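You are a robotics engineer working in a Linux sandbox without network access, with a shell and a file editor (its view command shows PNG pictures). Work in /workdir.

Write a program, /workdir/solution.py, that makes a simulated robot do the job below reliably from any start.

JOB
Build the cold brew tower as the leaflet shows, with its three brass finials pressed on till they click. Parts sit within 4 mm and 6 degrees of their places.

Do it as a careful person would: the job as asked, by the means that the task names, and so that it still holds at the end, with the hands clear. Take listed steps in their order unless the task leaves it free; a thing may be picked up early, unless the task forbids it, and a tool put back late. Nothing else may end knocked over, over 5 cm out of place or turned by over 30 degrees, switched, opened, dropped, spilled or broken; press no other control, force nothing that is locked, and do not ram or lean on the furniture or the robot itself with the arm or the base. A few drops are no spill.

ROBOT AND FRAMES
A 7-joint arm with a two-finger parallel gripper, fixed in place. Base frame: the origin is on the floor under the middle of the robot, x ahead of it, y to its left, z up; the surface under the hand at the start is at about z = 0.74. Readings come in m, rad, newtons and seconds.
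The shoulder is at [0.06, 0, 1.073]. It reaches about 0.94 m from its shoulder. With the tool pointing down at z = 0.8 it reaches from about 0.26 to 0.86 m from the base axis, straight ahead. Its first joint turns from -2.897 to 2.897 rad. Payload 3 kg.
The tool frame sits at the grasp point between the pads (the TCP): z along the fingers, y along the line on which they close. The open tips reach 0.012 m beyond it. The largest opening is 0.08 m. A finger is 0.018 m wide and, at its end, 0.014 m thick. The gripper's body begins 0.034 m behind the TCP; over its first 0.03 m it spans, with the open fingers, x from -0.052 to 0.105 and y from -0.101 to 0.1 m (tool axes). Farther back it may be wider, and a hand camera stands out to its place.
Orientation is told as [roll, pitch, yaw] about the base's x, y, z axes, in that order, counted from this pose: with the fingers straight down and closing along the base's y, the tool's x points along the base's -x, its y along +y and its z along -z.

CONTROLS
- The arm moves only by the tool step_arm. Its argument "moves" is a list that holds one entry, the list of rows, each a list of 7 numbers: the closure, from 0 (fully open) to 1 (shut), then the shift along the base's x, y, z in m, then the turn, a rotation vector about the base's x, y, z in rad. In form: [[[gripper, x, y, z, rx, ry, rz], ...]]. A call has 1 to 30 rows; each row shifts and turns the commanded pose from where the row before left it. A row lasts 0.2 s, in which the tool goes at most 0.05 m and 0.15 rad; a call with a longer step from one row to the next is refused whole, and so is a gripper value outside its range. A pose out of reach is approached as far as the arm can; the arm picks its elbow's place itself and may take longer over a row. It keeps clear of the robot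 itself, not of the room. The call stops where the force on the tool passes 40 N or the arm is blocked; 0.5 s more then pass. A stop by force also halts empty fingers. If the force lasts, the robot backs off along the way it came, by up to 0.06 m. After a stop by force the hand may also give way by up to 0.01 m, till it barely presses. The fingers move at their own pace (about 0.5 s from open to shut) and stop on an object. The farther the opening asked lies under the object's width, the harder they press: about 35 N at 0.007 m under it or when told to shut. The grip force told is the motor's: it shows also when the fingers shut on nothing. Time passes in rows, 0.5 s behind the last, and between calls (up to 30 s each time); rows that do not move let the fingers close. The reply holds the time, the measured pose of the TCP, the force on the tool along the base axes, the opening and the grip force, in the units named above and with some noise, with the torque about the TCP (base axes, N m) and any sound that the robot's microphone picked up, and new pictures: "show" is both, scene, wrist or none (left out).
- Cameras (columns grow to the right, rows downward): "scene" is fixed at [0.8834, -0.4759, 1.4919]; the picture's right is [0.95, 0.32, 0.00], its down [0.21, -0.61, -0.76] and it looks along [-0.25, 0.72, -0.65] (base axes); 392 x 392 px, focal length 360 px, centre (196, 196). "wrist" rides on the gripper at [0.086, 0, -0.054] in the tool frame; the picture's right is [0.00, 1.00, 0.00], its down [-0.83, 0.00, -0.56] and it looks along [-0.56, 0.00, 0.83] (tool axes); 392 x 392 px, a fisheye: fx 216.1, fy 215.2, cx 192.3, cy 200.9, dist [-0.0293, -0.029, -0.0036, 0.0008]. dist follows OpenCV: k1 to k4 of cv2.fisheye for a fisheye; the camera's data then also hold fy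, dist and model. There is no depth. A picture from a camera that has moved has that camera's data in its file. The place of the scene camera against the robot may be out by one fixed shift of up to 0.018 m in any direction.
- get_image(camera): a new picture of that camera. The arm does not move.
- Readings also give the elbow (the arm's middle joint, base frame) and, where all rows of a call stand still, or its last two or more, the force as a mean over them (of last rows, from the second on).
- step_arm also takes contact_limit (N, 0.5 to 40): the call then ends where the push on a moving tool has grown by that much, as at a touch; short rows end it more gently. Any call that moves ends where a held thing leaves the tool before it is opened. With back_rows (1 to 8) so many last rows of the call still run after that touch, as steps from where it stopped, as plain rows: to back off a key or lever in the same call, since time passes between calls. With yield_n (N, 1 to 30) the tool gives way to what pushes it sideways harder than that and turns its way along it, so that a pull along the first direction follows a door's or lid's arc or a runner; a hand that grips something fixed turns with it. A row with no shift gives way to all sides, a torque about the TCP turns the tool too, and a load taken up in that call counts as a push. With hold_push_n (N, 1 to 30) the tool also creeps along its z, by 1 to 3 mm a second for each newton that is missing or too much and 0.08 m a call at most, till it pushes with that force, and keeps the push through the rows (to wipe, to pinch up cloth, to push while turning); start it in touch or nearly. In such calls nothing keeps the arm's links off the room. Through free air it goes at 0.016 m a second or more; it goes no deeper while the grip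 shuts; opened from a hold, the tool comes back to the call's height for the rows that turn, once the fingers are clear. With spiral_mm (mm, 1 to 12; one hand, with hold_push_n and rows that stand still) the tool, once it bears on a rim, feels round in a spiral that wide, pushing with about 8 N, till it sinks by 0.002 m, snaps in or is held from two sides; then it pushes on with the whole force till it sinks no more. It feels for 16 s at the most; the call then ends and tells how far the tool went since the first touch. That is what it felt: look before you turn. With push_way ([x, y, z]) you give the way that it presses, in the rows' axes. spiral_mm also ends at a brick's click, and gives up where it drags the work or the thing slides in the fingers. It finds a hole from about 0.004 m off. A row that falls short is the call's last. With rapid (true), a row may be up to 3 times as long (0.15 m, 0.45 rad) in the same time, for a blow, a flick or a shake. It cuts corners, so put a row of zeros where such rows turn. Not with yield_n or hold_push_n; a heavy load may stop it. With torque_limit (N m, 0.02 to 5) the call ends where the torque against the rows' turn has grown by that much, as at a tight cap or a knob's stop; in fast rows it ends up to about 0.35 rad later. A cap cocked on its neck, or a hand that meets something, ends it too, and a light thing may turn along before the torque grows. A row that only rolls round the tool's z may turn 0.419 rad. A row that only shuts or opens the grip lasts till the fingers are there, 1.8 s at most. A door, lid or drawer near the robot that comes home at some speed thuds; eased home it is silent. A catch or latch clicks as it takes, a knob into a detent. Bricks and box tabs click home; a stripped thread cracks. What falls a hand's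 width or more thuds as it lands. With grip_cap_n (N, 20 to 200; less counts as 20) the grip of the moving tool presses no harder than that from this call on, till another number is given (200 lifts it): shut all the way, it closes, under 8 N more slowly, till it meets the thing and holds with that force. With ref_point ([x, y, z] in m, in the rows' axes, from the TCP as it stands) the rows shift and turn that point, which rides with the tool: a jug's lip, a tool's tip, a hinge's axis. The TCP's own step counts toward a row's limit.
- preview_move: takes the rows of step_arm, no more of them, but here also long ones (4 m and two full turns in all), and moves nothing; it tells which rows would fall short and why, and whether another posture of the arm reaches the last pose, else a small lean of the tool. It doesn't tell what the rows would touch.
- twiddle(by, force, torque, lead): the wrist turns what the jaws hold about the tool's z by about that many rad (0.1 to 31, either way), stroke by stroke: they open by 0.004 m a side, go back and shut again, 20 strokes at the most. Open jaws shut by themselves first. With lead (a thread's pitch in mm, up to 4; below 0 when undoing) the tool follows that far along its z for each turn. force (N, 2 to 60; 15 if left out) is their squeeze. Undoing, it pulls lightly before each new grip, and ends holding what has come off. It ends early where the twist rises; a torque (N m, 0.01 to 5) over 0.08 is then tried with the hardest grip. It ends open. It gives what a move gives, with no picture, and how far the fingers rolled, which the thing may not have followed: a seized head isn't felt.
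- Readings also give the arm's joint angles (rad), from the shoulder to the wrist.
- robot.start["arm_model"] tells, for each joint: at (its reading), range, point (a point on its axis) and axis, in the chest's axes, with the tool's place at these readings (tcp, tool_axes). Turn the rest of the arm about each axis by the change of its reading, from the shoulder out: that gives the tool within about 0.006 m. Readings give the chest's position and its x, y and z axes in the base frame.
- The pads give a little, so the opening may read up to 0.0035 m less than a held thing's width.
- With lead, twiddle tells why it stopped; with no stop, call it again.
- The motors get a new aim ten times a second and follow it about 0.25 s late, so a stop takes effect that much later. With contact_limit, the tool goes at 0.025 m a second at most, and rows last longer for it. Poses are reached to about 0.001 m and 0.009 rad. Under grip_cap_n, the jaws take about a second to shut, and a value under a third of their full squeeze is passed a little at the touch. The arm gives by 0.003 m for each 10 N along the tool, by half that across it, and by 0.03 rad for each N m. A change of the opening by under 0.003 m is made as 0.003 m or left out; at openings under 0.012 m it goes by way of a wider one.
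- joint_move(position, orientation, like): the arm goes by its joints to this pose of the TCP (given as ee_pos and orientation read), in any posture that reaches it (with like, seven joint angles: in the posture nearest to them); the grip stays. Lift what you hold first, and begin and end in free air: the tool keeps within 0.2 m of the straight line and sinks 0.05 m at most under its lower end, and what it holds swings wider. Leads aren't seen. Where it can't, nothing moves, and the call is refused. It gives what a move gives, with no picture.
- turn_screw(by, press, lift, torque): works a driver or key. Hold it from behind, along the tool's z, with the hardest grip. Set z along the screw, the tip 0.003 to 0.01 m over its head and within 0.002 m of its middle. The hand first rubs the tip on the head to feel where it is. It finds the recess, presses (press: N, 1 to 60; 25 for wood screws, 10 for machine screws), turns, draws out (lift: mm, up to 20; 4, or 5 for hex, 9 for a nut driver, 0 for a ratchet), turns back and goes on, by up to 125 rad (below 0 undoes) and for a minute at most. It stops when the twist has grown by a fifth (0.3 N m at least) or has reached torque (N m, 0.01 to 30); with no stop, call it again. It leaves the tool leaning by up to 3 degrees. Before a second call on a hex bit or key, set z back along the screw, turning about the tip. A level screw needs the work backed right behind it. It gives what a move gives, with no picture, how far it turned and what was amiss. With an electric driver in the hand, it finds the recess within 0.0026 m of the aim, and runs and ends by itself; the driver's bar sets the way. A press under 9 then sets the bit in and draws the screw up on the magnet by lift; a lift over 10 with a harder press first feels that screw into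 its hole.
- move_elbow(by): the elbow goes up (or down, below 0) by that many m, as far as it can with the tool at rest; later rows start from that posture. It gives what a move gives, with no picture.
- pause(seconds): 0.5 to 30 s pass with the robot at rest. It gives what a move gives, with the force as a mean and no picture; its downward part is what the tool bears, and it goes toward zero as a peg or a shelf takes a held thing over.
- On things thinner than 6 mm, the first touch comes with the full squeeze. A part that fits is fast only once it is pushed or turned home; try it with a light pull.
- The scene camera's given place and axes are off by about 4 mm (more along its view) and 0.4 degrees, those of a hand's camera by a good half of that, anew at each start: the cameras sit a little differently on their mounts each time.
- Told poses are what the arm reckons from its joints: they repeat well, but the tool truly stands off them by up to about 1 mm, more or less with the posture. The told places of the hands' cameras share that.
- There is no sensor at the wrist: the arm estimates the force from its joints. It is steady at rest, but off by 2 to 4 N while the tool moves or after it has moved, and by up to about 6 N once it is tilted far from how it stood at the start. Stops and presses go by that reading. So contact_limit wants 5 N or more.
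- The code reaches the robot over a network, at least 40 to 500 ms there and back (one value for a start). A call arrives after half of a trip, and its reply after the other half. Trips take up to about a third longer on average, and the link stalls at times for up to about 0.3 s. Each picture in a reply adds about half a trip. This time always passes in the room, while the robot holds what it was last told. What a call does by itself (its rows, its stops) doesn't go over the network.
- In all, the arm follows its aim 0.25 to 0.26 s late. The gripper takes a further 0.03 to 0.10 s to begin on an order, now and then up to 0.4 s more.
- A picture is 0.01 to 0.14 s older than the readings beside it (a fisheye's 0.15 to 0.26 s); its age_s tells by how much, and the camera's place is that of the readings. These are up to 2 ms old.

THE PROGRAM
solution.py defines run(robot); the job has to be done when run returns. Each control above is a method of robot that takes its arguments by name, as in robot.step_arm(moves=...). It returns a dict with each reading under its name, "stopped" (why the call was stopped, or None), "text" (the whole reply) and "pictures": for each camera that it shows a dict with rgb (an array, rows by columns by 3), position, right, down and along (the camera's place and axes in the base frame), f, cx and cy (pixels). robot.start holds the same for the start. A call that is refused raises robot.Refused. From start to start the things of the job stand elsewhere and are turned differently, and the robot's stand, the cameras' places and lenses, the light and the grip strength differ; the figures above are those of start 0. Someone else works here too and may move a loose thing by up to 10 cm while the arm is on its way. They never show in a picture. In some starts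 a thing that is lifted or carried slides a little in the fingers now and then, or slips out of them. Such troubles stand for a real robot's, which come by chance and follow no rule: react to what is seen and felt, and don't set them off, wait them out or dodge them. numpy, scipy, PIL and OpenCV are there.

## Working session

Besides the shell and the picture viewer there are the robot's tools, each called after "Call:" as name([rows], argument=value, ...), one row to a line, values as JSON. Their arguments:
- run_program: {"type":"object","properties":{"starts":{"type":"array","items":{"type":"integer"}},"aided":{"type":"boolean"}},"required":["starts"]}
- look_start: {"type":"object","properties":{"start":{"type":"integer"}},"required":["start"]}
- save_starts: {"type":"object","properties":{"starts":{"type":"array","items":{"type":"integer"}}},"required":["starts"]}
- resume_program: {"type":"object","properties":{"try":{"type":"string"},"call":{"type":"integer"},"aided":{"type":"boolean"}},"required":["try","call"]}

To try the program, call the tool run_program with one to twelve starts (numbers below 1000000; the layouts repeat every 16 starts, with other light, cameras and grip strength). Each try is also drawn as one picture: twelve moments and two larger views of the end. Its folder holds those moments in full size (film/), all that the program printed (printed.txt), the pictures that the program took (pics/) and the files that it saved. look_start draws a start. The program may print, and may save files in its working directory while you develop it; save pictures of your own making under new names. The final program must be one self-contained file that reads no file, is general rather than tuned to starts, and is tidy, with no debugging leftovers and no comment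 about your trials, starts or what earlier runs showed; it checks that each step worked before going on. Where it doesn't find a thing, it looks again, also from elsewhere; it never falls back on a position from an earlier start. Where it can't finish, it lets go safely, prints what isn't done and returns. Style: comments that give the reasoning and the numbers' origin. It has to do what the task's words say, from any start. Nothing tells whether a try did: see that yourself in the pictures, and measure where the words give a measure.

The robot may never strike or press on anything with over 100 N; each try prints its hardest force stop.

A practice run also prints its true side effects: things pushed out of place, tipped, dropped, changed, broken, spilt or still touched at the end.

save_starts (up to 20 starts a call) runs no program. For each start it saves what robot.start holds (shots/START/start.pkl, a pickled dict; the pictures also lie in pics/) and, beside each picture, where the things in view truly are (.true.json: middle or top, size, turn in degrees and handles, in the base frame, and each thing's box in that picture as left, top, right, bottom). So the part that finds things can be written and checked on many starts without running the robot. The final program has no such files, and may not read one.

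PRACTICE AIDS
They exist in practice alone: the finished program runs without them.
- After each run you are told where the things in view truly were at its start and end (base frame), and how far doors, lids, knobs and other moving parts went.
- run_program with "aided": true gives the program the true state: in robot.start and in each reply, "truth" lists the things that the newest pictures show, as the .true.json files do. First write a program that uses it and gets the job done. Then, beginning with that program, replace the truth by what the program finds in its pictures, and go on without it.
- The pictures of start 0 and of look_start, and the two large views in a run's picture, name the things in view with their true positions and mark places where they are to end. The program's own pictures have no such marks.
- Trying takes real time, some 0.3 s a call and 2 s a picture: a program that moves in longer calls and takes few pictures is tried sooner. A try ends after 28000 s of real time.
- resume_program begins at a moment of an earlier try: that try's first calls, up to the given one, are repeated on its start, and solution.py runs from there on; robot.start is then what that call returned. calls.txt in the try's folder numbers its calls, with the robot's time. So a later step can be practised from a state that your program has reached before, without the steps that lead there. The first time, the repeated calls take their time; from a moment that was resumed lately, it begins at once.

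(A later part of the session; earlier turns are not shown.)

```bash
cd /workdir && cat src/e_arm.py src/f_plan.py
```

```text
# --------------------------------------------------------------------------
# The arm.
# --------------------------------------------------------------------------

FULL_OPENING = 0.08
TOUCH = 6.0    # N; the force reading wanders by up to 4 N while the arm moves


class Arm:
    """Turns poses into rows.  Rows count from the commanded pose, so that is
    kept here; after a stop it is wherever the tool has come to rest."""

    def __init__(self, robot):
        self.robot = robot
        self.closure = float(np.clip(1 - robot.start["opening"] / FULL_OPENING, 0, 1))
        self.clicks = 0
        self.adopt(robot.start)

    def adopt(self, reply):
        self.reply = reply
        self.aim_tcp, self.aim_axes = self.tcp, self.axes

    @property
    def tcp(self):
        return np.array(self.reply["ee_pos"], float)

    @property
    def axes(self):
        return tool_axes(self.reply)

    @property
    def opening(self):
        return self.reply["opening"]

    @property
    def pose(self):
        """The commanded pose."""
        across, fingers = self.aim_axes[:, 1], self.aim_axes[:, 2]
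        yaw = np.arctan2(-across[0], across[1])
        return Pose(self.aim_tcp, yaw, np.arctan2(-fingers @ heading(yaw), -fingers[2]))

    def rows_to(self, pose, step):
        shift = pose.tcp - self.aim_tcp
        rotation = Rotation.from_matrix(pose.axes @ self.aim_axes.T).as_rotvec()
        count = int(np.ceil(max(np.linalg.norm(shift) / step, np.linalg.norm(rotation) / 0.12, 1)))
        self.aim_tcp, self.aim_axes = pose.tcp, pose.axes
        return [[self.closure, *shift / count, *rotation / count]] * count

    def move(self, poses=(), step=0.03, rest=0, show=None, **guard):
        """Go through the poses, then stand for rest rows.  Returns why the move
        was stopped, or None."""
        rows = [row for pose in poses for row in self.rows_to(pose, step)] + [[self.closure] + [0] * 6] * rest
        while rows:
            batch, rows = np.array(rows[:30], float).tolist(), rows[30:]
            extra = {"show": show} if show and not rows else {}
            self.reply = self.robot.step_arm(moves=[batch], **extra, **guard)
            DEV.call(self, batch, guard)  #dev
            self.clicks += any(sound in str(self.reply.get("heard")) for sound in ("click", "snap"))
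            if self.reply["stopped"]:
                self.adopt(self.reply)
                return self.reply["stopped"]
        # Free poses are reached to 1 mm and 0.009 rad; more means that a push has shifted the count.
        if np.linalg.norm(self.tcp - self.aim_tcp) > 0.0013 or np.linalg.norm(self.axes - self.aim_axes) > 0.018:
            self.adopt(self.reply)
        return None

    def jaws(self, opening, **options):
        self.closure = float(np.clip(1 - opening / FULL_OPENING, 0, 1))
        return self.move(rest=3, **options)

    def straighten(self):
        """The elbow drifts aside as the hand goes round, which costs reach and
        swings the forearm.  Bring it back to its highest; the tool keeps its pose."""
        pose, angles = self.pose, np.array(self.reply["joint angles"])
        wrist, elbow, left, ahead = pose.links
        if np.linalg.norm(self.reply["elbow"] - elbow) < 0.025:
            return
        azimuth, across, fingers = polar(wrist)[1], pose.axes[:, 1], pose.axes[:, 2]
        level = heading(azimuth + np.pi / 2)
        angles[[0, 2, 4]] = azimuth, 0.0, np.arctan2(np.cross(level, left) @ ahead, level @ left)
        angles[6] += wrap(np.arctan2(np.cross(left, across) @ fingers, left @ across) - angles[6])
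        before = np.linalg.norm(self.reply["elbow"] - elbow)  #dev
        try:
            self.adopt(self.robot.joint_move(position=pose.tcp.tolist(), orientation=[0.0, float(pose.pitch), float(pose.yaw)],
                                             like=angles.tolist()))
        except self.robot.Refused:
            self.adopt(self.robot.move_elbow(by=0.15))
            DEV.note("  !! joint_move refused")  #dev
        DEV.note("elbow", before, np.linalg.norm(self.reply["elbow"] - elbow), np.array(self.reply["joint angles"]) - angles, (self.tcp - pose.tcp) * 1e3, self.reply["stopped"])  #dev


# --------------------------------------------------------------------------
# The leaflet, and which part to take how.
# --------------------------------------------------------------------------

@dataclass
class Step:
    """One part to be set down.  Its gates are the heights of its foot over the
    seat at which it has to be lined up before it goes lower."""
    name: str
    kind: str
    hosts: tuple           # names of the parts that it sits on
    spot: tuple            # where its foot goes, in a host's frame
    gates: tuple
    caged: bool = False    # the hand has to reach down between the walnut posts
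    guide: str = None      # a part to aim by where the host itself shows badly
    threads: str = None    # a rod that goes through its hole at the first gate
    place: Part = None     # the seat, if that is not on the tower

    def seat(self, tower):
        if self.place:
            return self.place
        points = np.array([tower[name].point(self.spot) for name in self.hosts])
        middle, yaw = points.mean(0), tower["base"].yaw
        if len(points) == 3:
            yaw += np.mean(wrap(np.arctan2(*(points - middle)[:, 1::-1].T) - yaw, THIRDS[1]))
        return Part(self.kind, middle, turn(yaw), built=True)


def setting_down(place):
    """The step that stands a part on the table, or back into the rack."""
    return Step(f"{place.kind}, set aside", place.kind, (), (), (0.02 * place.racked,), place=place)


def leaflet_steps():
    """The leaflet's pictures 2 to 13.  Heights follow from the parts' sizes; the
    first gate of a caged part is where the hand's body passes the pins."""
    walnut, beech = (tuple(f"{wood} post {n}" for n in (1, 2, 3)) for wood in ("walnut", "beech"))
    return [*(Step(name, "walnut post", ("base",), (*way[:2] * PITCH, 0.010), (0.016,))
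              for name, way in zip(walnut, heading(THIRDS))),
            Step("coaster", "coaster", ("base",), (0, 0, 0.022), (0.097, 0.004), caged=True),
            Step("carafe", "carafe", ("coaster",), (0, 0, 0.012), (0.041, 0.004), caged=True),
            Step("white lid", "white lid", ("carafe",), (0, 0, 0.066), (0.018, 0.006), caged=True),
            Step("lower shelf", "shelf", walnut, (0, 0, 0.136), (0.026,)),
            Step("grounds glass", "grounds glass", ("lower shelf",), (0, 0, -0.008), (0.020,)),
            Step("filter", "filter", ("grounds glass",), (0, 0, 0.005), (0.051, 0.017)),
            Step("red lid", "red lid", ("grounds glass",), (0, 0, 0.050), (0.035, 0.006), threads="filter"),
            *(Step(name, "beech post", (under,), (0, 0, 0.148), (0.014,), guide="lower shelf")
              for name, under in zip(beech, walnut)),
            Step("upper shelf", "shelf", beech, (0, 0, 0.100), (0.022,)),
            *(Step(f"finial {n}", "finial", (under,), (0, 0, 0.112), (0.010,), guide="upper shelf")
              for n, under in enumerate(beech, 1)),
            Step("water glass", "water glass", ("upper shelf",), (0, 0, -0.008), (0.020,)),
            Step("needle", "needle", ("water glass",), (0, 0, 0.005), (0.070, 0.015)),
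            Step("blue lid", "blue lid", ("water glass",), (0, 0, 0.069), (0.041, 0.006), threads="needle")]


PITCHES = np.radians([0, 10, -10, 18, -18, 26, -26, 34, -34, 42, -42])
STEEP = np.radians(22)    # with more tilt than this the camera sees the seat badly
HOVER = 0.012             # a part is looked at this far over each gate


def loose(kind, parts):
    return [part for part in parts if part.kind == kind and not part.built]


def without(parts, *some):
    return [part for part in parts if part not in some]


def lift_for(part):
    """From the grip up to where the fingertips are over the part, and a part
    from the rack is out of its hole."""
    return max(part.shape.height - part.shape.tips + 0.012, 0.034 * part.racked)


class Planner:
    def __init__(self, room, steps):
        self.room, self.steps = room, steps

    def best_pose(self, grip, part, cylinders, rise, near=0.0):
        """The tool's pose on the part with the most room, and its merit."""
        balls, best = hand_balls(grip.opening), (-np.inf, None)
        poses = [grip.pose(part.at, yaw) for yaw in grip.yaws(part)]
        for pose in sorted(poses, key=lambda pose: abs(pose.twist - near)):
            cost = 0.0004 * abs(pose.twist - near)
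            if AMPLE - cost <= best[0]:
                break
            room = self.room.shaft(pose, rise, balls, cylinders)
            if room >= TIGHT and min(room, AMPLE) - cost > best[0]:
                best = min(room, AMPLE) - cost, pose
        return best

    def seat_pose(self, grip, step, seat, cylinders, near=0.0):
        if step.caged:
            # The hand fits only with its camera in a gap and its back to a post,
            # turned by 0.03 in favour of its thicker end.
            poses = [grip.pose(seat.at, yaw) for yaw in seat.yaw + THIRDS + 0.03]
            return AMPLE, min((pose for pose in poses if pose.possible()), key=lambda pose: abs(pose.twist - 0.3))
        # The fingertips are meant to come close over what the part sits on.
        merit, pose = self.best_pose(grip, replace(seat, at=seat.at + 0.008 * UP), cylinders, step.gates[0] + HOVER, near)
        return merit, pose and pose.moved(-0.008 * UP)

    def plan(self, candidates, parts, step=None, seat=None, margin=0.0):
        """The best part, grip and pose to take one of the candidates with, such
        that the same grip also serves at the seat.  None if there is none."""
        best = (-np.inf, None)
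        for part in candidates:
            cylinders = cylinders_of(without(parts, part)) + [0, 0, margin, 0, margin]
            if step and step.caged:
                grips = [Grip(part.kind, 0.0, behind=0.003)]
            else:
                grips = [Grip(part.kind, pitch, arm) for pitch in PITCHES
                         for arm in ((0, np.pi) if part.kind == "shelf" else (0,))]
            for grip in grips:
                # Upright grips hold best, and a shelf is best held under the camera.
                cost = 0.008 * abs(grip.pitch) + 0.001 * grip.arm
                if AMPLE - cost <= best[0]:
                    continue
                merit, pose = self.best_pose(grip, part, cylinders, lift_for(part))
                if pose and step:
                    merit = min(merit, self.seat_pose(grip, step, seat, cylinders)[0])
                if merit - cost > best[0]:
                    best = merit - cost, (part, grip, pose)
        return best[1]

    def foreseen(self, tower):
        """The tower as it will stand in the end."""
        tower = dict(tower)
        for step in self.steps:
            if step.name not in tower:
                tower[step.name] = step.seat(tower)
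        return tower

    def parking_place(self, part, grip, parts, tower):
        """A spot within easy reach where the part can be set down with this grip
        and taken again upright when the tower stands."""
        cells = self.room.cells[::10, ::10].reshape(-1, 3)
        now = cylinders_of(without(parts, part))
        later = np.vstack([now, cylinders_of(self.foreseen(tower).values())])
        gaps = (np.hypot(*(cells[:, None, :2] - later[:, :2]).T) - later[:, 2:3]).min(0)
        size = np.abs(np.array(part.shape.solid)[:, :3]).sum(1).max()
        room = np.min([gaps, self.room.from_edge(cells) - 0.02, self.room.from_leaflet(cells)], 0) - size
        reach = np.hypot(*(cells - SHOULDER)[:, :2].T)
        merit = np.minimum(room, 0.07) - 0.03 * np.hypot(*(cells - part.at)[:, :2].T)
        usable = np.flatnonzero((room > 0.015) & (reach > 0.38) & (reach < 0.74))
        for index in usable[np.argsort(-merit[usable])][:150]:
            for yaw in (np.arange(4) * np.pi / 6 if part.kind == "shelf" else (0.0,)):
                spot = standing(part.kind, cells[index], yaw)
                if (self.best_pose(replace(grip, pitch=0.0), spot, later, 0.06)[0] > 0.008
                        and self.best_pose(grip, spot, now, 0.04)[0] > 0.008):
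                    return spot
        raise Trouble(f"no free spot for the {part.kind}")

    def in_the_way(self, parts, tower, parked):
        """A loose part that should be moved now: one that could not be taken at
        its turn, because it is too far for an upright grip, behind the tower or
        hemmed in; or else the neighbour that hems it in."""
        seats, then = self.foreseen(tower), list(parts)
        for step in self.steps:
            if step.name in tower:
                continue
            candidates = loose(step.kind, then)
            plan = self.plan(candidates, then, step, seats[step.name], margin=0.002)
            movable = [part for part in then if part.kind in LOOSE_KINDS and not part.built and part not in parked]
            if plan and abs(plan[1].pitch) > STEEP and plan[0] in movable and self.plan([plan[0]], parts):
                return plan[0]
            if plan is None:
                for part in (part for part in candidates if part in movable):
                    if self.plan([part], parts):
                        return part
                for part in sorted(movable, key=lambda part: apart(part.at, candidates[0].at))[:5]:
                    if part not in candidates and self.plan([part], parts) and self.plan(candidates, without(then, part)):
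                        return part
            then = without(then, plan[0] if plan else candidates[0]) + [seats[step.name]]
        return None
```

```bash
cd /workdir && cat src/g_bench.py
```

```text
# --------------------------------------------------------------------------
# Moving about the table and keeping track of what stands on it.
# --------------------------------------------------------------------------

FOUND = 0.55    # map score from which a find is believed
SEEN = 0.33      # share of an outline that must lie on edges


class Bench:
    def __init__(self, robot):
        self.arm = Arm(robot)
        self.start = robot.start
        self.mount = np.zeros(7)
        self.room = None
        self.parts = []       # all that stands on the table or in the tower
        self.tower = {}       # name -> part, for what is built
        self.held = None      # the part in the hand, in tool axes
        self.lost = None      # a part that has fallen and is yet to be found
        self.way_out = None   # height to rise to before the hand may go sideways
        self.changed = True   # loose parts have moved since the last planning

    def besides(self, *parts):
        """All that could hide the given parts."""
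        return without(self.parts, *parts) + ([self.held_part()] if self.held else [])

    def balls(self):
        return hand_balls(max(self.arm.opening, FULL_OPENING * (1 - self.arm.closure)), self.held)

    def held_part(self):
        return in_room(self.held, self.arm.tcp, self.arm.axes)

    def attempt(self, poses, **options):
        """A move that may be stopped; returns why.  Losing the part is trouble."""
        why = self.arm.move(poses, **options)
        if self.held and (self.arm.opening < 0.6 * self.held.shape.width or "left the tool" in (why or "")):
            self.lost = standing(self.held.kind, self.held_part().at)
            self.parts.append(self.lost)
            self.held = None
            raise Trouble(f"the {self.lost.kind} slipped out of the fingers")
        return why

    def go(self, poses, **options):
        why = self.attempt(poses, **options)
        if why:
            raise Trouble(why)

    def rise(self, pose):
        """Straight up to the pose's height.  After a push, the first try only
        takes the load off, as the commanded pose lies deep."""
        for _ in range(3):
            if self.arm.tcp[2] < pose.tcp[2] - 0.002:
                self.go([replace(pose, tcp=self.arm.pose.at_height(pose.tcp[2]).tcp)], step=0.006)

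    def follow(self, path, **options):
        """Go along a path through free air, and 5 cm back if something is there."""
        start = self.arm.pose
        why = self.attempt(path, **options)
        if why:
            path = [start] + path
            reached = np.argmin([np.linalg.norm(pose.tcp - self.arm.tcp) + 0.1 * abs(wrap(pose.yaw - self.arm.pose.yaw))
                                 for pose in path])
            self.attempt(path[max(reached - 2, 0):max(reached, 1)][::-1], step=0.01)
            self.room.caution += 0.01
            raise Trouble(why)

    def travel(self, goal, **options):
        """Go to a free pose round whatever is in the way."""
        if self.way_out:
            self.rise(self.arm.pose.at_height(self.way_out))
            self.way_out = None
        up, across, down = self.room.route(self.arm.pose, goal, self.balls(), cylinders_of(self.parts))
        # A repeated pose makes a still row, which keeps the arm from cutting the corner.
        path = up + up[-1:] + across + across[-1:]
        if len(across) > 4:
            self.follow(path)
            self.arm.straighten()
            path = []
        self.follow(path + down + [goal], **options)

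    def view(self):
        return View(self.arm.reply, "wrist", self.mount)

    def look(self, pose=None):
        """A wrist picture; it is up to 0.26 s old, so the arm rests first."""
        if pose is None:
            self.go([], rest=1, show="wrist")
        else:
            self.travel(pose, rest=2, show="wrist")
        return self.view()

    def outlook(self, pose, over, lowest):
        """A free pose like the given one, but higher and with the camera as
        nearly over the point as may be: from above, an error in height does not
        turn into one in position."""
        balls, cylinders = self.balls(), cylinders_of(self.parts)
        camera = pose.tcp + pose.axes @ [CAMERA_AHEAD, 0, -0.054]
        options = [(share, lift) for share in (1, 0.7, 0.4, 0) for lift in np.arange(0, 0.2, 0.015)]
        for share, lift in sorted(options, key=lambda option: option[1] - 0.12 * option[0]):
            shift = share * (over - camera) * [1, 1, 0] if over is not None else 0
            found = pose.at_height(lowest + lift).moved(shift)
            if found.possible() and self.room.clearance(found, balls, cylinders) > 0.01:
                return found
        return pose.at_height(lowest + 0.1).within_reach()

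    # ---- the survey ----

    def scan(self, stops):
        """Pictures from 0.25 over the table, which is above all loose parts."""
        views = []
        for r, azimuth, twist in stops:
            pose = facing(heading(azimuth) * r + [*SHOULDER[:2], TABLE + 0.25], twist)
            self.go(sweep(self.arm.pose, pose), rest=2, show="wrist")
            views.append(self.view())
        self.arm.straighten()
        return views

    def survey(self):
        """Find the base, calibrate the camera on it and map everything else."""
        views = [View(self.start, camera, self.mount) for camera in ("scene", "wrist")]
        base, score = TableMap(views, SHOULDER, 0.9).find("base", [])
        if score < FOUND:
            views = self.scan((0.55, azimuth, 0) for azimuth in np.arange(1.8, -1.9, -0.6))
            base, score = TableMap(views, SHOULDER, 0.9).find("base", [])
        if score < FOUND:
            raise Trouble("the base is nowhere to be seen")
        fan = polar(base.at)[1] + np.linspace(0.75, -0.75, 5)
        views = self.scan([(0.42, azimuth, 0) for azimuth in fan] + [(0.66, azimuth, 0) for azimuth in fan[::-1]]
                          + [(0.70, azimuth, np.pi) for azimuth in fan])

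        base, _ = TableMap(views, base.at, 0.2).find("base", [])
        middle = base.point([[0, 0, 0.026]])
        near = [view for view in views if apart(view.eye, base.at) < 0.27 and view.shows(view.project(middle))[0]]
        self.mount, base, support = calibrate(near, self.base_in(near, base, []), [], self.mount, 1.0)
        DEV.note("calibrated", self.mount * 1e3, base.at, base.yaw, support)  #dev
        if support < SEEN:
            raise Trouble("the base's outline does not fit the pictures")
        for view in views:
            view.remount(self.mount)
        self.tower["base"] = base = replace(base, built=True)
        self.map_table(views, base)

    @staticmethod
    def base_in(views, base, others):
        """The base's exact place and the turn of its holes, from a rough place."""
        nearest = min(views, key=lambda view: apart(view.eye, base.at))
        found, _ = measure([nearest], base, others, (0.01, 0.01, 0.005, 0, 0, 1),
                           [(0, span(0.012, 0.002)), (1, span(0.012, 0.002)), (5, span(np.pi / 3, 0.035))])
        return standing("base", found.at, found.yaw)

    def refine_mount(self):
        """Views of the base from four sides and two heights pin the camera's
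        mount down at working distance."""
        base, views = self.tower["base"], []
        stops = [(np.pi, 0.2), (np.pi, 0.09), (np.pi / 2, 0.09), (0, 0.09), (-np.pi / 2, 0.09), (0, 0.2)]
        for _ in range(3 * len(stops)):
            twist, height = stops[len(views)]
            pose = facing(base.at, twist)
            views.append(self.look(self.outlook(pose.moved(0.05 * heading(pose.yaw)), None, TABLE + height)))
            if not self.locate(replace(base), views[-1], self.besides(base)):
                self.find_again(base)
                views = []
            if len(views) == len(stops):
                self.mount, found, support = calibrate(views, base, self.besides(base), self.mount, 0.5)
                DEV.note("calibrated", self.mount * 1e3, found.at, found.yaw, support)  #dev
                base.at, base.axes = found.at, found.axes
                return
        raise Trouble("the base did not stay where it was seen")

    def map_table(self, views, base):
        table = TableMap(views, base.at, 0.6)
        leaflet, score = table.find("leaflet", [])
        self.room = Room(table, leaflet if score > 0.4 else None)
        self.parts = [base]
        for kind in ["rack"] + LOOSE_KINDS:
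            part, score = table.find(kind, self.parts)
            DEV.note("found", kind, part.at, round(score, 2))  #dev
            self.parts.append(part)
            if kind == "rack":
                self.parts += self.rack_contents(part, views)

    def rack_contents(self, rack, views):
        """The rack's outline fits either way round; its posts tell which."""
        views = sorted(views, key=lambda view: apart(view.eye, rack.at))[:4]
        found, _ = measure(views, rack, [], (0.005, 0.005, 0, 0, 0, 0.05),
                           [(0, span(0.008, 0.002)), (1, span(0.008, 0.002)), (5, span(0.08, 0.02))])
        rack.at, rack.axes = found.at, found.axes
        best = (-1, [])
        for flip in (1, -1):
            posts = [Part(kind, rack.point(np.multiply(spot, (flip, flip, 1))), np.eye(3), racked=True)
                     for kind, spot in RACK_PLACES]
            support = np.mean([measure(views, post, [rack], (0.001, 0.001, 0, 0, 0, 0))[1] for post in posts])
            DEV.note("rack", flip, support)  #dev
            best = max(best, (support, posts), key=lambda b: b[0])
        return best[1]

    # ---- keeping track ----

    @staticmethod
    def locate(part, view, others, tag="locate"):
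        """Measure a standing part in a close view; False if it is not there."""
        search = [(0, span(0.007, 0.001)), (1, span(0.007, 0.001))]
        spread = [0.004, 0.004, 0.0006, 0, 0, 0]
        if part.kind in ("shelf", "base"):
            search, spread[5] = search + [(5, span(0.06, 0.03))], 0.05
        found, support = measure([view], part, others, spread, search)
        DEV.fit(tag, view, part, found, support, others)  #dev
        if support >= SEEN:
            part.at, part.axes = np.r_[found.at[:2], part.at[2]], found.axes
        return support >= SEEN

    def check_neighbours(self, part, view):
        """Make sure that the loose parts round this one are still where they were,
        as the hand is about to pass close by them.  True if they are."""
        for other in without(self.parts, part):
            if other.kind in LOOSE_KINDS and not other.built and apart(other.at, part.at) < 0.2 \
                    and in_sight(view, other, self.besides(other)) > 0.45 \
                    and not self.locate(replace(other), view, self.besides(other), "beside"):
                before = other.at
                self.find_again(other)
                if apart(before, other.at) > 0.005:
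                    return False
        return True

    def find_again(self, part):
        """Someone has moved the part, or the base or rack that it stands in: look
        down on the neighbourhood, from up to three sides."""
        if part.built:
            group = list(self.tower.values())
        elif part.racked:
            group = loose("rack", self.parts) + [other for other in self.parts if other.racked]
        else:
            group = [part]
        carrier, others, views = replace(group[0]), without(self.parts, *group), []
        lowest = max(cylinders_of(group)[:, 4].max() + 0.06, TABLE + 0.18) + (self.held.shape.tips if self.held else 0)
        for twist in (self.arm.pose.twist, 0.0, np.pi):
            views.append(self.look(self.outlook(facing(carrier.at, twist).within_reach(), carrier.at, lowest)))
            found, score = TableMap(views, carrier.at, 0.2).find(carrier.kind, others)
            DEV.note("again", carrier.kind, found.at, score)  #dev
            if score >= FOUND:
                break
        else:
            raise Trouble(f"the {carrier.kind} is not near where it was")
        if carrier.kind == "base":
            found = self.base_in(views, replace(found, axes=carrier.axes), others)
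        period = {"base": THIRDS[1], "shelf": THIRDS[1], "rack": np.pi}.get(carrier.kind)
        found.axes = turn(carrier.yaw + (wrap(found.yaw - carrier.yaw, period) if period else 0.0))
        carry_along(group, carrier, found)
        self.changed |= apart(carrier.at, found.at) > 0.01


def carry_along(group, before, after):
    """Move the parts of a group over the table as one of them has moved."""
    rotation, origin, goal = turn(after.yaw - before.yaw), before.at, np.r_[after.at[:2], before.at[2]]
    for member in group:
        member.at, member.axes = goal + rotation @ (member.at - origin), rotation @ member.axes
```

```bash
cd /workdir && cat src/h_job.py; cat dev/devlog.py dev/build.py dev/t5.py
```

```text
# --------------------------------------------------------------------------
# Taking parts and seating them.
# --------------------------------------------------------------------------

# Where to try again after landing on a rim: most seats leave 0.5 to 1 mm of play.
# A long part may also have swung between the pads, which moves its foot along x.
PECKS = [np.zeros(3)] * 2 + [r * heading(angle) for r in (0.0009, 0.0018) for angle in np.array([0, 3, 1, 4, 2, 5]) * np.pi / 3]
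SWINGS = [np.array([x, 0, 0]) for x in (0.003, -0.003, 0.005, -0.005)]
CHAMFERED = ("walnut post", "beech post", "shelf", "finial", "needle")    # these find their way under a push
SLIDE = 0.025    # the farthest that a part can slide down and still be held


class Builder(Bench):
    def __init__(self, robot):
        super().__init__(robot)
        self.steps = leaflet_steps()
        self.planner = None
        self.parked = []          # loose parts that have been moved to a better spot
        self.grip = None          # how the held part was taken,
        self.origin = None        # where it stood,
        self.first_seen = None    # how it looked in the hand then,
        self.last_seen = None     # and how since

    # ---- taking ----

    def take(self, candidates, step=None):
        """Look at one of the candidates, grip it and lift it."""
        for _ in range(5):
            plan = self.planner.plan(candidates, self.parts, step, step and step.seat(self.tower))
            if plan is None:
                self.changed = True
                raise Trouble(f"no room for a grip on the {candidates[0].kind}")
            part, grip, pose = plan
            DEV.note("plan", part.kind, "r %.2f twist %.2f pitch %.2f" % (polar(part.at)[0], pose.twist, grip.pitch))  #dev
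            before, rise = replace(part), lift_for(part)
            self.arm.closure = 1 - grip.opening / FULL_OPENING
            slender = part.shape.height > 0.1    # its sides are seen best from the slant
            view = self.look(self.outlook(pose, None if slender else part.at, pose.tcp[2] + rise))
            if not self.locate(part, view, self.besides(part)):
                self.find_again(part)
            elif apart(before.at, part.at) < 0.005 and self.check_neighbours(part, view):
                break
        else:
            raise Trouble(f"the {part.kind} was never where it was looked for")
        pose = grip.pose(part.at, pose.yaw + wrap(part.yaw - before.yaw))
        above = pose.moved(rise * UP)
        self.travel(above)
        self.way_out = above.tcp[2]
        why = self.attempt([pose], step=0.005, contact_limit=TOUCH)
        if why is None:
            self.servo(np.zeros(3), pose.tcp, 0.001)
        if why or np.linalg.norm(self.arm.tcp - pose.tcp) > 0.002:
            raise Trouble(f"the fingers did not get down round the {part.kind}")
        self.arm.jaws(0.0, show="wrist")
        DEV.note("gripped", part.kind, self.arm.opening, self.arm.reply["finger_force"])  #dev
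        if abs(self.arm.opening - part.shape.width + 0.0008) > 0.0025:    # the pads give by 0.8 mm
            opening = self.arm.opening
            self.arm.jaws(grip.opening)
            raise Trouble(f"the jaws closed to {opening:.4f} on the {part.kind}")
        self.parts.remove(part)
        self.grip, self.origin = grip, part
        self.held = in_tool(part, self.arm.tcp, self.arm.axes)
        self.first_seen, _ = self.in_hand(self.view(), self.held, (0.001, 0.001, 0.0007, 0, 0.005, 0), (), "ref")
        self.held.at[1] = self.first_seen.at[1] = 0.0    # once it is free, the jaws centre it
        self.last_seen = self.first_seen
        self.go([above], step=0.006)

    def in_hand(self, view, held, spread, search, tag=None):
        """The held part as a picture shows it, in tool axes, and by how many of its
        outline points more than chance (one in five) lie on edges."""
        tcp, axes, level = self.arm.tcp, self.arm.axes, turn(self.arm.pose.yaw)
        found, support = measure([view], in_room(held, tcp, axes), self.parts, spread, search, level, tcp)
        if tag: DEV.fit(tag, view, in_room(held, tcp, axes), found, support, self.parts, level)  #dev
        return in_tool(found, tcp, axes), (support - 0.2) * len(visible_outline(view, found, self.parts)[0])

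    def check_hand(self, view, tag):
        """Follow the part if it has slid or swung between the pads.  A swing runs
        along the line of sight, where a fit wanders easily, so each freedom has to
        earn some outline points.  The sideways place is always taken as seen:
        then the camera's own error cancels against the seat's."""
        slides, swings = (2, np.arange(-SLIDE, 0.006, 0.0007)), (4, span(0.3, 0.02))
        fits = []
        for cost, start, spread, search in ((0, self.first_seen, (0.0003, 0.001, 0.0003, 0, 0.002, 0), ()),
                                            (0, self.last_seen, (0.0003, 0.001, 0.0003, 0, 0.002, 0), ()),
                                            (4, self.first_seen, (0.0003, 0.001, 0.01, 0, 0.002, 0), [slides]),
                                            (12, self.first_seen, (0.001, 0.001, 0.01, 0, 0.1, 0), [slides, swings])):
            found, points = self.in_hand(view, start, spread, search)
            if not search:
                found = replace(start, at=np.array([start.at[0], found.at[1], start.at[2]]))
            fits.append((points - cost, found))
        points, found = max(fits, key=lambda fit: fit[0])
        DEV.hand(tag, self, view, fits, found)  #dev
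        if points > 0:
            self.held = replace(found, at=self.held.at + found.at - self.last_seen.at,
                                axes=found.axes @ self.last_seen.axes.T @ self.held.axes)
            self.last_seen = found

    # ---- seating ----

    def servo(self, point, goal, within=0.00035):
        """Bring a point of the tool over the goal, by the readings.  The joints
        stick through steps under 1 mm, so a small step backs off first."""
        for _ in range(6):
            miss = (goal - self.arm.tcp - self.arm.axes @ point) * [1, 1, 0]
            size = np.linalg.norm(miss)
            DEV.trace(size)  #dev
            if size < within:
                break
            pose = self.arm.pose
            self.go([pose.moved(miss)] if size > 0.0012 else [pose.moved(-0.0015 * miss / size)] * 2 + [pose.moved(0.6 * miss)])

    def pose_for(self, step, yaw, height):
        """The tool's pose that holds the part upright, so high over its seat."""
        seat, axis = step.seat(self.tower), FINGERS_DOWN @ self.held.axes[:, 2]
        pose = Pose(np.zeros(3), yaw, -np.arctan2(axis[0], axis[2]))
        if step.caged:    # between the posts the hand can neither tilt nor shift
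            if abs(pose.pitch) > 0.09 or abs(self.held.at[0] - self.grip.behind) > 0.003:
                raise Trouble(f"the {step.kind} hangs askew in the fingers")
            pose.pitch = 0.0
        if step.kind == "shelf":
            pose.yaw += wrap(seat.yaw - in_room(self.held, pose.tcp, pose.axes).yaw, THIRDS[1])
        return pose.moved(seat.at + height * UP - pose.axes @ self.held.at)

    def over_seat(self, step):
        return self.held_part().at[2] - step.seat(self.tower).at[2]

    def check_seat(self, step, view):
        """Measure what the part is to sit on.  False if the tower has been moved."""
        seen = []
        for name in (step.guide,) if step.guide else step.hosts:
            host = self.tower[name]
            others = self.besides(host)
            if in_sight(view, host, others) > 0.1:
                found, support = measure([view], host, others, (0.002, 0.002, 0.0007, 0, 0, 0.02 * (host.kind in ("base", "shelf"))),
                                         [(0, span(0.003, 0.001)), (1, span(0.003, 0.001))])
                DEV.fit("hover", view, host, found, support, others, turn(self.arm.pose.yaw))  #dev
                seen.append(support)
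                if support >= SEEN:
                    carry_along(self.tower.values() if step.guide else [host], replace(host), found)
        return max(seen, default=1) > SEEN / 2

    def rod_top(self, step, view):
        """Where the rod ends that the lid has to be threaded on; it may lean."""
        rod = self.tower[step.threads]
        found, support = measure([view], rod, self.besides(rod), (0.0005, 0.0005, 0.0007, 0.03, 0.03, 0),
                                 [(3, span(0.05, 0.01)), (4, span(0.05, 0.01))])
        DEV.fit("rod", view, rod, found, support, self.besides(rod), turn(self.arm.pose.yaw))  #dev
        return (found if support >= SEEN else rod).point([0, 0, rod.shape.height])

    def push(self, force):
        self.attempt([], rest=8, hold_push_n=force, push_way=[0, 0, -1])

    def descend(self, step, gate, end):
        """Down from over the gate until something is touched; slowly through the
        gate itself, so that a landing on a rim stays light."""
        lined_up, height = self.arm.pose, self.over_seat(step)
        heights = [*np.arange(height - 0.0012, max(gate - 0.004, end), -0.0012), end]
        return self.attempt([lined_up.moved((z - height) * UP) for z in heights], step=0.002 if end < 0 else 0.005,
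                            contact_limit=TOUCH)

    def pass_gate(self, step, yaw, number):
        """From over one gate, down to over the next one or onto the seat."""
        gate, last = step.gates[number], number + 1 == len(step.gates)
        # The last move aims 6 mm too deep, so that it ends on the seat by touch.
        end = -0.006 if last else min(step.gates[number + 1] + HOVER, gate - 0.004)
        # Depths are felt to about 0.6 mm; a finial rests 1.5 mm high, on its catch.
        seated = np.clip(0.45 * gate, 0.0018, 0.003) + 0.0015 * (step.kind == "finial")
        for peck in PECKS + SWINGS * (self.held.shape.tips > 0.055):
            view = self.look()
            self.check_hand(view, "hand")
            if not self.check_seat(step, view):
                raise Trouble(f"the place for the {step.kind} is not as it was")
            goal = self.rod_top(step, view) if step.threads and number == 0 else step.seat(self.tower).at
            shift = (goal - step.seat(self.tower).at) * [1, 1, 0] + peck @ turn(yaw).T
            why = self.attempt([self.pose_for(step, yaw, gate + 0.003).moved(shift)], step=0.003, contact_limit=TOUCH)
            if why is None:
                if gate:
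                    self.servo(self.held.at, step.seat(self.tower).at + shift, 0.00035 if last else 0.0007)
                DEV.note("miss", (self.held_part().at - step.seat(self.tower).at - shift) * 1e3)  #dev
                why = self.descend(step, gate, end)
            DEV.note("down", (why or "")[:18], (self.held_part().at - step.seat(self.tower).at) * 1e3, self.arm.reply["ft_force"])  #dev
            if why is None and not last:
                return
            if last and seated < self.over_seat(step) < gate + (0.002 if step.kind in CHAMFERED else -0.003):
                self.push(10)
                DEV.note("  !! pushed", (self.held_part().at - step.seat(self.tower).at) * 1e3, self.arm.reply["ft_force"])  #dev
            self.check_hand(self.look(), "touch")
            if last and self.over_seat(step) < seated and (why or self.over_seat(step) > end + 0.002):
                return
            DEV.note("  !! peck", step.name, self.over_seat(step) * 1e3)  #dev
            self.rise(self.pose_for(step, yaw, gate + HOVER))
        raise Trouble(f"the {step.kind} does not come to rest in its place")

    def put(self, step):
        """Set the held part on its seat, let go and look at it."""
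        _, pose = self.planner.seat_pose(self.grip, step, step.seat(self.tower), cylinders_of(self.parts),
                                         self.arm.pose.twist if step.place else 0.0)
        if pose is None:
            raise Trouble(f"no room for the hand at the {step.kind}'s place")
        # The part may have slid down on the way, so the last stretch is guarded.
        hover = self.pose_for(step, pose.yaw, step.gates[0] + HOVER)
        self.travel(hover.moved(SLIDE * UP))
        self.way_out = hover.tcp[2] + SLIDE
        self.attempt([hover], step=0.005, contact_limit=TOUCH)
        for number in range(len(step.gates)):
            self.pass_gate(step, pose.yaw, number)
        part = step.seat(self.tower)
        part = replace(part, at=np.r_[self.held_part().at[:2], part.at[2]])
        clear = self.pose_for(step, pose.yaw, max(part.shape.height - part.shape.tips + 0.025, step.caged * (step.gates[0] + HOVER)))
        self.held = None
        self.parts.append(part)
        self.arm.jaws(self.grip.opening)
        self.rise(clear)
        self.way_out = None
        self.check_placed(part, self.look())
        return part

    def press_home(self, finial):
        """Press on the dome with the shut fingertips till it clicks; in a grip it
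        would slide first.  True if the click was heard."""
        over = Pose(finial.at + (finial.shape.height + 0.0127 + 0.003) * UP, self.arm.pose.yaw)
        self.arm.jaws(0.0)
        self.go([over], step=0.005, contact_limit=TOUCH)
        self.way_out = over.tcp[2] + 0.02
        self.servo(np.zeros(3), over.tcp, 0.001)
        for force in (15, 22, 30, 30):
            if self.arm.clicks == self.clicks_before:
                self.push(force)
                DEV.note("pressed", force, (self.arm.tcp - over.tcp) * 1e3, self.arm.reply["ft_force"], self.arm.clicks)  #dev
        self.rise(over.at_height(self.way_out))
        return self.arm.clicks > self.clicks_before

    def check_placed(self, part, view):
        """The part must stand as it was let go; if not, it counts as loose again."""
        others, level, spin = self.besides(part), turn(self.arm.pose.yaw), 0.02 * (part.kind == "shelf")
        seated, support = measure([view], part, others, (0.001, 0.001, 0.0007, 0.002, 0.002, spin),
                                  [(0, span(0.002, 0.001)), (1, span(0.002, 0.001))], level)
        DEV.fit("placed", view, part, seated, support, others, level)  #dev
        free, better = measure([view], part, others, (0.001, 0.001, 0.004, 0.08, 0.08, spin),
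                               [(2, span(0.004, 0.001) + 0.003), (3, span(0.12, 0.03)), (4, span(0.12, 0.03))], level)
        DEV.fit("free", view, part, free, better, others, level)  #dev
        if better > support + 0.15 and (free.at[2] > part.at[2] + 0.002 or free.lean > 0.05):
            part.at, part.axes, part.built = free.at, free.axes, False
            raise Trouble(f"the {part.kind} does not sit flat")
        if support < SEEN / 2:
            part.built, self.lost = False, part
            raise Trouble(f"the {part.kind} is not where it was let go")
        part.at, part.axes = np.r_[seated.at[:2], part.at[2]], turn(seated.yaw)

    # ---- the whole job ----

    def make_room(self):
        while self.changed and (part := self.planner.in_the_way(self.parts, self.tower, self.parked)):
            DEV.note("=== park", part.kind)  #dev
            self.take([part])
            self.parked.append(self.put(setting_down(self.planner.parking_place(part, self.grip, self.parts, self.tower))))
        self.changed = False

    def do(self, step):
        if self.held:
            self.put(setting_down(self.origin))
        if self.lost:
            self.find_again(self.lost)
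            self.lost = None
        self.make_room()
        candidates = loose(step.kind, self.parts)
        # A post that stands free on the table goes first: it could be knocked over.
        self.take([part for part in candidates if not part.racked] or candidates, step)
        self.clicks_before = self.arm.clicks
        self.tower[step.name] = self.put(step)
        if step.kind == "finial" and not self.press_home(self.tower[step.name]):
            print(f"Not done: {step.name} did not click")

    def build(self):
        if not DEV.restore(self):  #dev
          self.survey(); self.refine_mount()  #dev
        #final self.survey()
        #final self.refine_mount()
        self.planner = Planner(self.room, self.steps)
        for step in self.steps:
            if step.name in self.tower: continue  #dev
            if DEV.checkpoint(self, step.name): return  #dev
            for _ in range(4):
                try:
                    self.do(step)
                    break
                except Trouble as trouble:
                    print(f"{step.name}: {trouble}")
            else:
                raise Trouble(f"the {step.name} is not in place")
        self.travel(facing(heading(polar(self.arm.tcp)[1]) * 0.38 + [*SHOULDER[:2], 1.15], 0.0))


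def run(robot):
    robot = DEV.wrap(robot)  #dev
    builder = Builder(robot)
    try:
        builder.build()
    except Trouble as trouble:
        print("Not finished:", trouble)
    finally:  #dev
        DEV.save(builder)  #dev


class Dev:
    def __init__(self):
        self.lines = []
        self.log, self.clock, self.calls, self.states, self.sizes = [], 0, 0, {}, []
        np.set_printoptions(suppress=True, precision=3, linewidth=200)

    def note(self, *words):
        if self.sizes:
            words, self.sizes = words + ("servo", *self.sizes), []
        line = " ".join(map(str, ["%5.0f" % self.clock, *[np.round(w, 4) if isinstance(w, float) else w for w in words]]))
        self.lines.append(line)
        if LOUD or (any(k in line for k in ("!!", "SLID", "again", "park")) and "snap" not in line):
            real_print(line[:130])

    def hand(self, tag, b, view, fits, found):
        tcp, axes = b.arm.tcp, b.arm.axes
        self.fit(tag, view, in_room(b.last_seen, tcp, axes), in_room(found, tcp, axes), 0.0, b.parts, turn(b.arm.pose.yaw))
        self.lines[-1] += " pts " + str([round(float(f[0])) for f in fits])
        if np.linalg.norm((found.at - b.last_seen.at)[::2]) > 1e-6:
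            self.note("SLID", found.kind, tag, (found.at - b.last_seen.at) * 1e3, [round(float(f[0])) for f in fits])

    def call(self, arm, rows, guard):
        r = arm.reply
        self.clock = r["clock"]
        self.reply = {k: v for k, v in r.items() if k not in ("pictures", "truth")}
        self.log.append(("call", self.reply, guard, np.sum(rows, 0)))
        known = {"stopped", "text", "clock", "ee_pos", "orientation", "ft_force", "mean force", "wrist_torque", "opening",
                 "finger_force", "joint angles", "elbow", "pictures", "truth", "chest position", "chest axes",
                 "joints allow a turn about the tool's z of", "stops so far", "hardest press of base, trunk or arm so far"}
        extra = {k: v for k, v in r.items() if k not in known and not k.startswith('stopped')}
        if extra or (r["stopped"] and "contact_limit" not in guard):
            self.note("  !!", r["stopped"], extra, np.round(r["joint angles"], 2))

    def fit(self, tag, view, before, after, support, others, frame=np.eye(3)):
        pack = lambda p: (p.kind, p.at.copy(), p.axes.copy())
        self.log.append(("fit", tag, np.array(view.picture["position"]), self.reply, pack(before), pack(after), support,
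                         [pack(o) for o in others]))
        rot = Rotation.from_matrix(after.axes @ before.axes.T).as_rotvec() @ frame
        self.note("  %-6s %-13s sup %.2f d" % (tag, after.kind, support), np.round((after.at - before.at) @ frame * 1e3, 1), np.round(rot * 1e3))

    def trace(self, size):
        self.sizes.append(round(size * 1e3, 1))

    def wrap(self, robot):
        dev = self
        self.__init__()

        class Counting:
            def __getattr__(_, name):
                thing = getattr(robot, name)
                if not callable(thing) or name == "Refused":
                    return thing

                def call(**k):
                    reply = thing(**k)
                    dev.calls += 1
                    return reply
                return call
        return Counting()

    def checkpoint(self, b, name):
        import pickle
        pack = lambda p: (p.kind, p.at.copy(), p.axes.copy(), p.built, p.racked)
        index = lambda p: [i for i, q in enumerate(b.parts) if q is p][0]
        self.states[name] = dict(calls=self.calls, mount=b.mount, parts=[pack(p) for p in b.parts],
                                 tower={k: index(p) for k, p in b.tower.items()}, parked=[index(p) for p in b.parked if p in b.parts],
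                                 arm=(b.arm.closure, b.arm.aim_tcp, b.arm.aim_axes))
        self.states["room"] = (b.room.cells[0, 0], b.room.inland.astype(np.float16), b.room.leaflet and pack(b.room.leaflet))
        pickle.dump(self.states, open("states.pkl", "wb"))
        self.note("=== %s (call %d)" % (name, self.calls))
        return name == STOP_AT

    def restore(self, b):
        import pickle
        if not RESUME:
            return False
        self.states = pickle.load(open("/workdir/runs/%s/states.pkl" % RESUME[0], "rb"))
        s = self.states[RESUME[1]]
        self.calls, b.mount, b.parts = s["calls"], s["mount"], [Part(*p) for p in s["parts"]]
        for p in b.parts: p.racked = bool(not p.built and p.at[2] > TABLE + 0.003)
        b.tower, b.parked = {k: b.parts[i] for k, i in s["tower"].items()}, [b.parts[i] for i in s["parked"]]
        b.arm.closure, b.arm.aim_tcp, b.arm.aim_axes = s["arm"]; b.changed = len(b.tower) == 1
        corner, inland, leaflet = self.states["room"]
        b.room = Room.__new__(Room); b.room.caution = 0
        x, y = np.meshgrid(*[np.arange(len(inland)) * CELL] * 2)
        b.room.cells, b.room.inland, b.room.leaflet = np.stack([x, y, 0 * x], -1) + corner, inland.astype(np.float32), leaflet and Part(*leaflet)
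        return True

    def save(self, builder):
        import pickle
        pickle.dump((builder.mount, self.log), open("log.pkl", "wb"))
        open("notes.txt", "w").write("\n".join(self.lines) + "\n")
        print("built", len(builder.tower), "clicks", builder.arm.clicks)


def print_and_note(*words, print=print):
    DEV.lines.append("PRINT " + " ".join(map(str, words)))
    print(*words)


DEV, LOUD = Dev(), False
real_print, print = print, print_and_note
"""build.py [final] | [resume RUN "step name"] [stop "step name"]"""
import glob,sys,re,pickle
a=sys.argv
src=''.join(open(f).read() for f in sorted(glob.glob('/workdir/src/*.py')))
if 'final' in a:
    src=''.join(l.replace('#final ','') for l in src.splitlines(True) if not l.rstrip().endswith('#dev'))
    assert 'DEV' not in src
else:
    res=tuple(a[a.index('resume')+1:][:2]) if 'resume' in a else None
    src+=open('/workdir/dev/devlog.py').read()+'RESUME, STOP_AT = %r, %r\n'%(res,a[a.index('stop')+1] if 'stop' in a else None)
    if res: print('resume try',res[0],'call',pickle.load(open('/workdir/runs/%s/states.pkl'%res[0],'rb'))[res[1]]['calls'])
open('/workdir/solution.py','w').write(src); compile(src,'solution.py','exec'); print(len(src.splitlines()),'lines')
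"""t5.py a b : dry-run the planner and the routes on saved layouts"""
from ld import *
import time
class FakeRobot: start={'opening':.08,'ee_pos':[.15,.48,1.07],'orientation':[0,0,0]}
def world(d):
    B=Builder(FakeRobot); B.room=Room.__new__(Room); B.room.caution=0
    if os.path.exists(d+'/world.pkl'):
        P,c,i,l=pickle.load(open(d+'/world.pkl','rb')); B.parts=[Part(*p) for p in P]
        B.room.cells=c.astype(float); B.room.inland=i; B.room.leaflet=Part('leaflet',*l)
    else:
        S.RESUME=(d.split('/')[-1],'walnut post 1'); DEV.restore(B)
    for p in B.parts: p.racked=bool(not p.built and p.at[2]>TABLE+.003)
    B.tower={'base':B.parts[0]}; B.parts[0].built=True; B.planner=Planner(B.room,B.steps); return B
WORLDS=sorted(glob.glob('/workdir/runs/009*'))+['/workdir/runs/023_start34','/workdir/runs/023_start32']+sorted(glob.glob('/workdir/runs/024_start4[67]'))
if __name__=='__main__':
  for d in WORLDS[int(sys.argv[1]):int(sys.argv[2])]:
    B=world(d); P=B.planner; t0=time.time(); out=[]
    for _ in range(10):
        p=P.in_the_way(B.parts,B.tower,B.parked)
        if p is None: break
        _,g,pose=P.plan([p],B.parts); spot=P.parking_place(p,g,B.parts,B.tower); out.append('PARK %s r%.2f p%.0f ->r%.2f'%(p.kind,polar(p.at)[0],np.degrees(g.pitch),polar(spot.at)[0])); B.parts.remove(p); B.parts.append(spot); B.parked.append(spot)
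    t1=time.time()
    for st in B.steps:
        seat=st.seat(B.tower); pl=P.plan(loose(st.kind,B.parts),B.parts,st,seat)
        if pl is None: out.append('NONE '+st.name); p=loose(st.kind,B.parts)[0]
        else:
            p,g,pose=pl; c=B.room.shaft(pose,lift_for(p),hand_balls(g.opening),cylinders_of(B.besides(p)))
            if abs(g.pitch)>.2 or c<.008 or g.arm: out.append('%s r%.2f p%.0f t%.1f c%.0f%s'%(st.name,polar(p.at)[0],np.degrees(g.pitch),pose.twist,c*1e3,' A' if g.arm else ''))
        B.parts.remove(p); B.parts.append(seat); B.tower[st.name]=seat
    print(int(d[-2:])%16,'t %.0f %.0f'%(t1-t0,time.time()-t1),'; '.join(out))
```

```bash
cd /workdir && cat dev/ld.py dev/fits.py dev/stats.py dev/dims2.py; python3 dev/build.py
```

```text
import sys,glob,json,os,pickle; sys.path.insert(0,'/workdir'); sys.path.insert(0,'/workdir/dev')
import numpy as np, cv2
from mont import mont
np.set_printoptions(suppress=True,precision=2,linewidth=170)
src=''.join(open(f).read() for f in sorted(glob.glob('/workdir/src/*.py')))
src+=open('/workdir/dev/devlog.py').read(); os.makedirs('/tmp/m%d'%os.getpid(),exist_ok=True); open('/tmp/m%d/sol_all.py'%os.getpid(),'w').write(src); sys.path.insert(0,'/tmp/m%d'%os.getpid())
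from sol_all import *
import sol_all as S
print=real_print
CT=np.array([0.086,0,-0.054]); CA=np.array([[0,1,0],[-.8266,0,-.5628],[-.5628,0,.8266]])
def loadreply(path,opening=0.08):
    c=json.load(open(path.replace('.png','.json'))); c['rgb']=cv2.imread(path)[...,::-1].copy()
    cam='wrist' if 'wrist' in path else 'scene'
    R=np.array([c['right'],c['down'],c['along']]).T@CA; u,_,vt=np.linalg.svd(R); R=u@vt
    return {'pictures':{cam:c},'ee_pos':np.array(c['position'])-R@CT,'orientation':Rotation.from_matrix(R@FINGERS_DOWN).as_euler('xyz'),'opening':opening}
def loadview(path,mount=np.zeros(7),opening=0.08):
    return View(loadreply(path,opening),'wrist' if 'wrist' in path else 'scene',mount)
def overlay(view,parts,others=(),scale=3,box=None,mask=False,gain=1.0):
    im=(view.rgb[...,::-1]*gain).clip(0,255)
    if mask: im=im*(0.6+0.4*view.free[...,None])
    im=cv2.resize(im.astype(np.uint8),None,fx=scale,fy=scale,interpolation=cv2.INTER_CUBIC); U=[]
    for k,p in enumerate(parts):
        pts,_=visible_outline(view,p,[o for o in others if o is not p]); uv=view.project(p.point(pts)); U.append(uv)
        for q in uv: cv2.circle(im,(int((q[0]+.5)*scale*8-4),int((q[1]+.5)*scale*8-4)),5,[(0,255,0),(0,255,255),(255,0,255)][k%3],-1,cv2.LINE_AA,3)
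    if box:
        uv=np.vstack(U); m=np.clip((uv.min(0)+uv.max(0))/2 if len(uv) else np.array([196,196]),box/2,392-box/2); a=((m-box/2)*scale).astype(int); im=im[a[1]:a[1]+int(box*scale),a[0]:a[0]+int(box*scale)]
    return im
NAMES={'round tower base':'base','long walnut post':'walnut post','short beech post':'beech post','three-armed shelf':'shelf','cork coaster':'coaster','straight glass carafe':'carafe','white drip lid':'white lid','short grounds glass':'grounds glass','stemmed steel filter':'filter','red shower lid':'red lid','tall water glass':'water glass'}
"""python3 dev/fits.py RUN [kind-substr] [tag,tag] [box] -> /tmp/f.png ; green = before, yellow = after"""
from ld import *
def loadlog(d):
    mount,log=pickle.load(open(d+'/log.pkl','rb'))
    files=sorted(glob.glob(d+'/pics/*wrist.json')); pos=np.array([json.load(open(f))['position'] for f in files])
    return mount,log,files,pos
def fits(d,kind='',tags=None):
    mount,log,files,pos=loadlog(d); out=[]
    for e in log:
        if e[0]!='fit' or kind not in e[4][0] or (tags and e[1] not in tags): continue
        i=np.argmin(np.linalg.norm(pos-e[2],axis=1)); f=files[i].replace('.json','.png')
        rep=loadreply(f,e[3]['opening'])
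        v=View(rep,'wrist',mount); out.append(dict(tag=e[1],file=f,view=v,reply=e[3],before=Part(*e[4]),after=Part(*e[5]),sup=e[6],others=[Part(*o) for o in e[7]]))
    return out
if __name__=='__main__':
    a=sys.argv+['']*6; F=fits(a[1],a[2],a[3].split(',') if a[3] else None); box=int(a[4] or 200); ims=[]
    if a[5]: F=F[slice(*[int(x) if x else None for x in a[5].split(':')])]
    for f in F:
        g=min(2.5,200/np.percentile(f['view'].rgb,98))
        im=overlay(f['view'],[f['before'],f['after']],f['others'],scale=max(1,round(480/box)),box=box,gain=g)
        cv2.putText(im,'%s %s %s %.2f'%(f['file'][-13:-10],f['tag'],f['after'].kind,f['sup']),(3,14),0,.5,(0,0,255),1); ims.append(im)
    mont(ims,'/tmp/f.png',min(len(ims),3)); print(len(ims))
"""stats.py RUNGLOB : per kind support and offsets of the logged fits"""
from ld import *
import collections
runs=sorted(sum([glob.glob('/workdir/runs/'+g) for g in sys.argv[1:]],[])); T=collections.defaultdict(list); R=collections.defaultdict(list)
for d in runs:
    _,log=pickle.load(open(d+'/log.pkl','rb'))
    for e in log:
        if e[0]=='fit':
            lv=turn(e[3]['orientation'][2]); dd=(e[5][1]-e[4][1])@lv*1e3
            T[e[1],e[4][0]].append([e[6],*dd]); R[d[-11:],e[1]].append(dd)
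for tag in ('locate','beside','ref','hand','hover','rod','touch','placed'):
    print(tag)
    for (t,k),v in T.items():
        if t==tag: v=np.array(v); print('   %-14s n %3d sup min %.2f p10 %.2f med %.2f   med d'%(k,len(v),v[:,0].min(),np.percentile(v[:,0],10),np.median(v[:,0])),np.round(np.median(v[:,1:],0),1),'mad',np.round(1.48*np.median(abs(v[:,1:]-np.median(v[:,1:],0)),0),1))
for d in runs: print(d[-11:],*[(t,np.round(np.median(R[d[-11:],t],0),1).tolist()) for t in ('ref','hand','hover','placed') if R[d[-11:],t]])
from fits import *
import sol_all as S
def gather(F,kind,at,maxd=0.2,tol=0.006,t=(0,1e9)):
    out={}
    for f in F:
        if not t[0]<=f['reply']['clock']<=t[1]: continue
        cand=f['others']+([f['after']] if f['tag'] in('locate','aim','hover','placed') else [])
        me=[p for p in cand if p.kind==kind and np.linalg.norm(p.at-at)<tol]
        if not me or np.linalg.norm(f['view'].eye-me[0].point([0,0,me[0].shape.height]))>maxd: continue
        oth=[p for p in f['others']+[f['after']] if p is not me[0]]
        if len(oth)>=len(out.get(f['file'],(0,[]))[1]): out[f['file']]=(f['view'],oth)
    return list(out.values())
def fitd(groups,kind,make,d0,spread6,dspread=0.002,reaches=(3,2,2,1.5,1.5)):
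    """groups: [(part,[(view,others)])] share the dims"""
    d0=np.array(d0,float); n=len(d0); G=len(groups); keep=S.SHAPES[kind]
    sp=np.r_[np.ones(n)*dspread,np.tile(spread6,G)]; v=np.zeros(len(sp)); free=np.flatnonzero(sp)
    ap=lambda v:([nudged(g[0],v[n+6*i:n+6*i+6],np.eye(3),g[0].at) for i,g in enumerate(groups)],make(*(d0+v[:n])))
    for reach in reaches:
        P,sh=ap(v); S.SHAPES[kind]=sh; E=[]
        for i,g in enumerate(groups):
          for w,oth in g[1]:
            p=P[i]; eye=(w.eye-p.at)@p.axes; allp,_=sh.outline(eye); pts,nr=visible_outline(w,p,oth)
            if not len(pts): continue
            idx=[np.argmin(np.linalg.norm(allp-q,axis=1)) for q in pts]
            uv=w.project(p.point(pts)); o,st=w.edge_near(uv,nr,reach); E.append((i,w,eye,idx,nr,uv+o[:,None]*nr,st,len(allp)))
        def mis(v):
            P,sh=ap(v); out=[]
            for i,w,eye,idx,nr,e,st,N in E:
                a=sh.outline(eye)[0]
                if len(a)!=N: return None
                out.append(((w.project(P[i].point(a[idx]))-e)*nr).sum(1))
            return np.concatenate(out)
        st=np.concatenate([f[6] for f in E]); tr=st**2/(st**2+36); m=mis(v); J=[]
        for i in free:
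            h=1e-7*np.eye(len(v))[i]; a=mis(v+h); J.append((a-m)/1e-7 if a is not None else (m-mis(v-h))/1e-7)
        J=np.array(J).T; step=np.zeros(len(free))
        for _ in range(8):
            w_=tr/(1+((m+J@step)/(.2*reach))**2); N=J.T@(J*w_[:,None])+np.diag(sp[free]**-2.); step=-np.linalg.solve(N,J.T@(w_*m)+v[free]/sp[free]**2)
        v[free]+=step
    P,sh=ap(v); S.SHAPES[kind]=keep
    print(kind,'views',len(E),'dims',(d0+v[:n])*1e3,'sup %.2f'%np.mean((np.abs(m+J@step)<.8)*tr),'pose',*[v[n+6*i:n+6*i+6][np.array(spread6)>0]*1e3 for i in range(G)])
    return P,sh
def tower(run,name):
    s=pickle.load(open('runs/%s/states.pkl'%run,'rb'))[name]; return {k:Part(*s['parts'][i]) for k,i in s['tower'].items()},[Part(*p) for p in s['parts']]
def atz(p,z): return replace(p,at=np.r_[p.at[:2],z])
1823 lines
```

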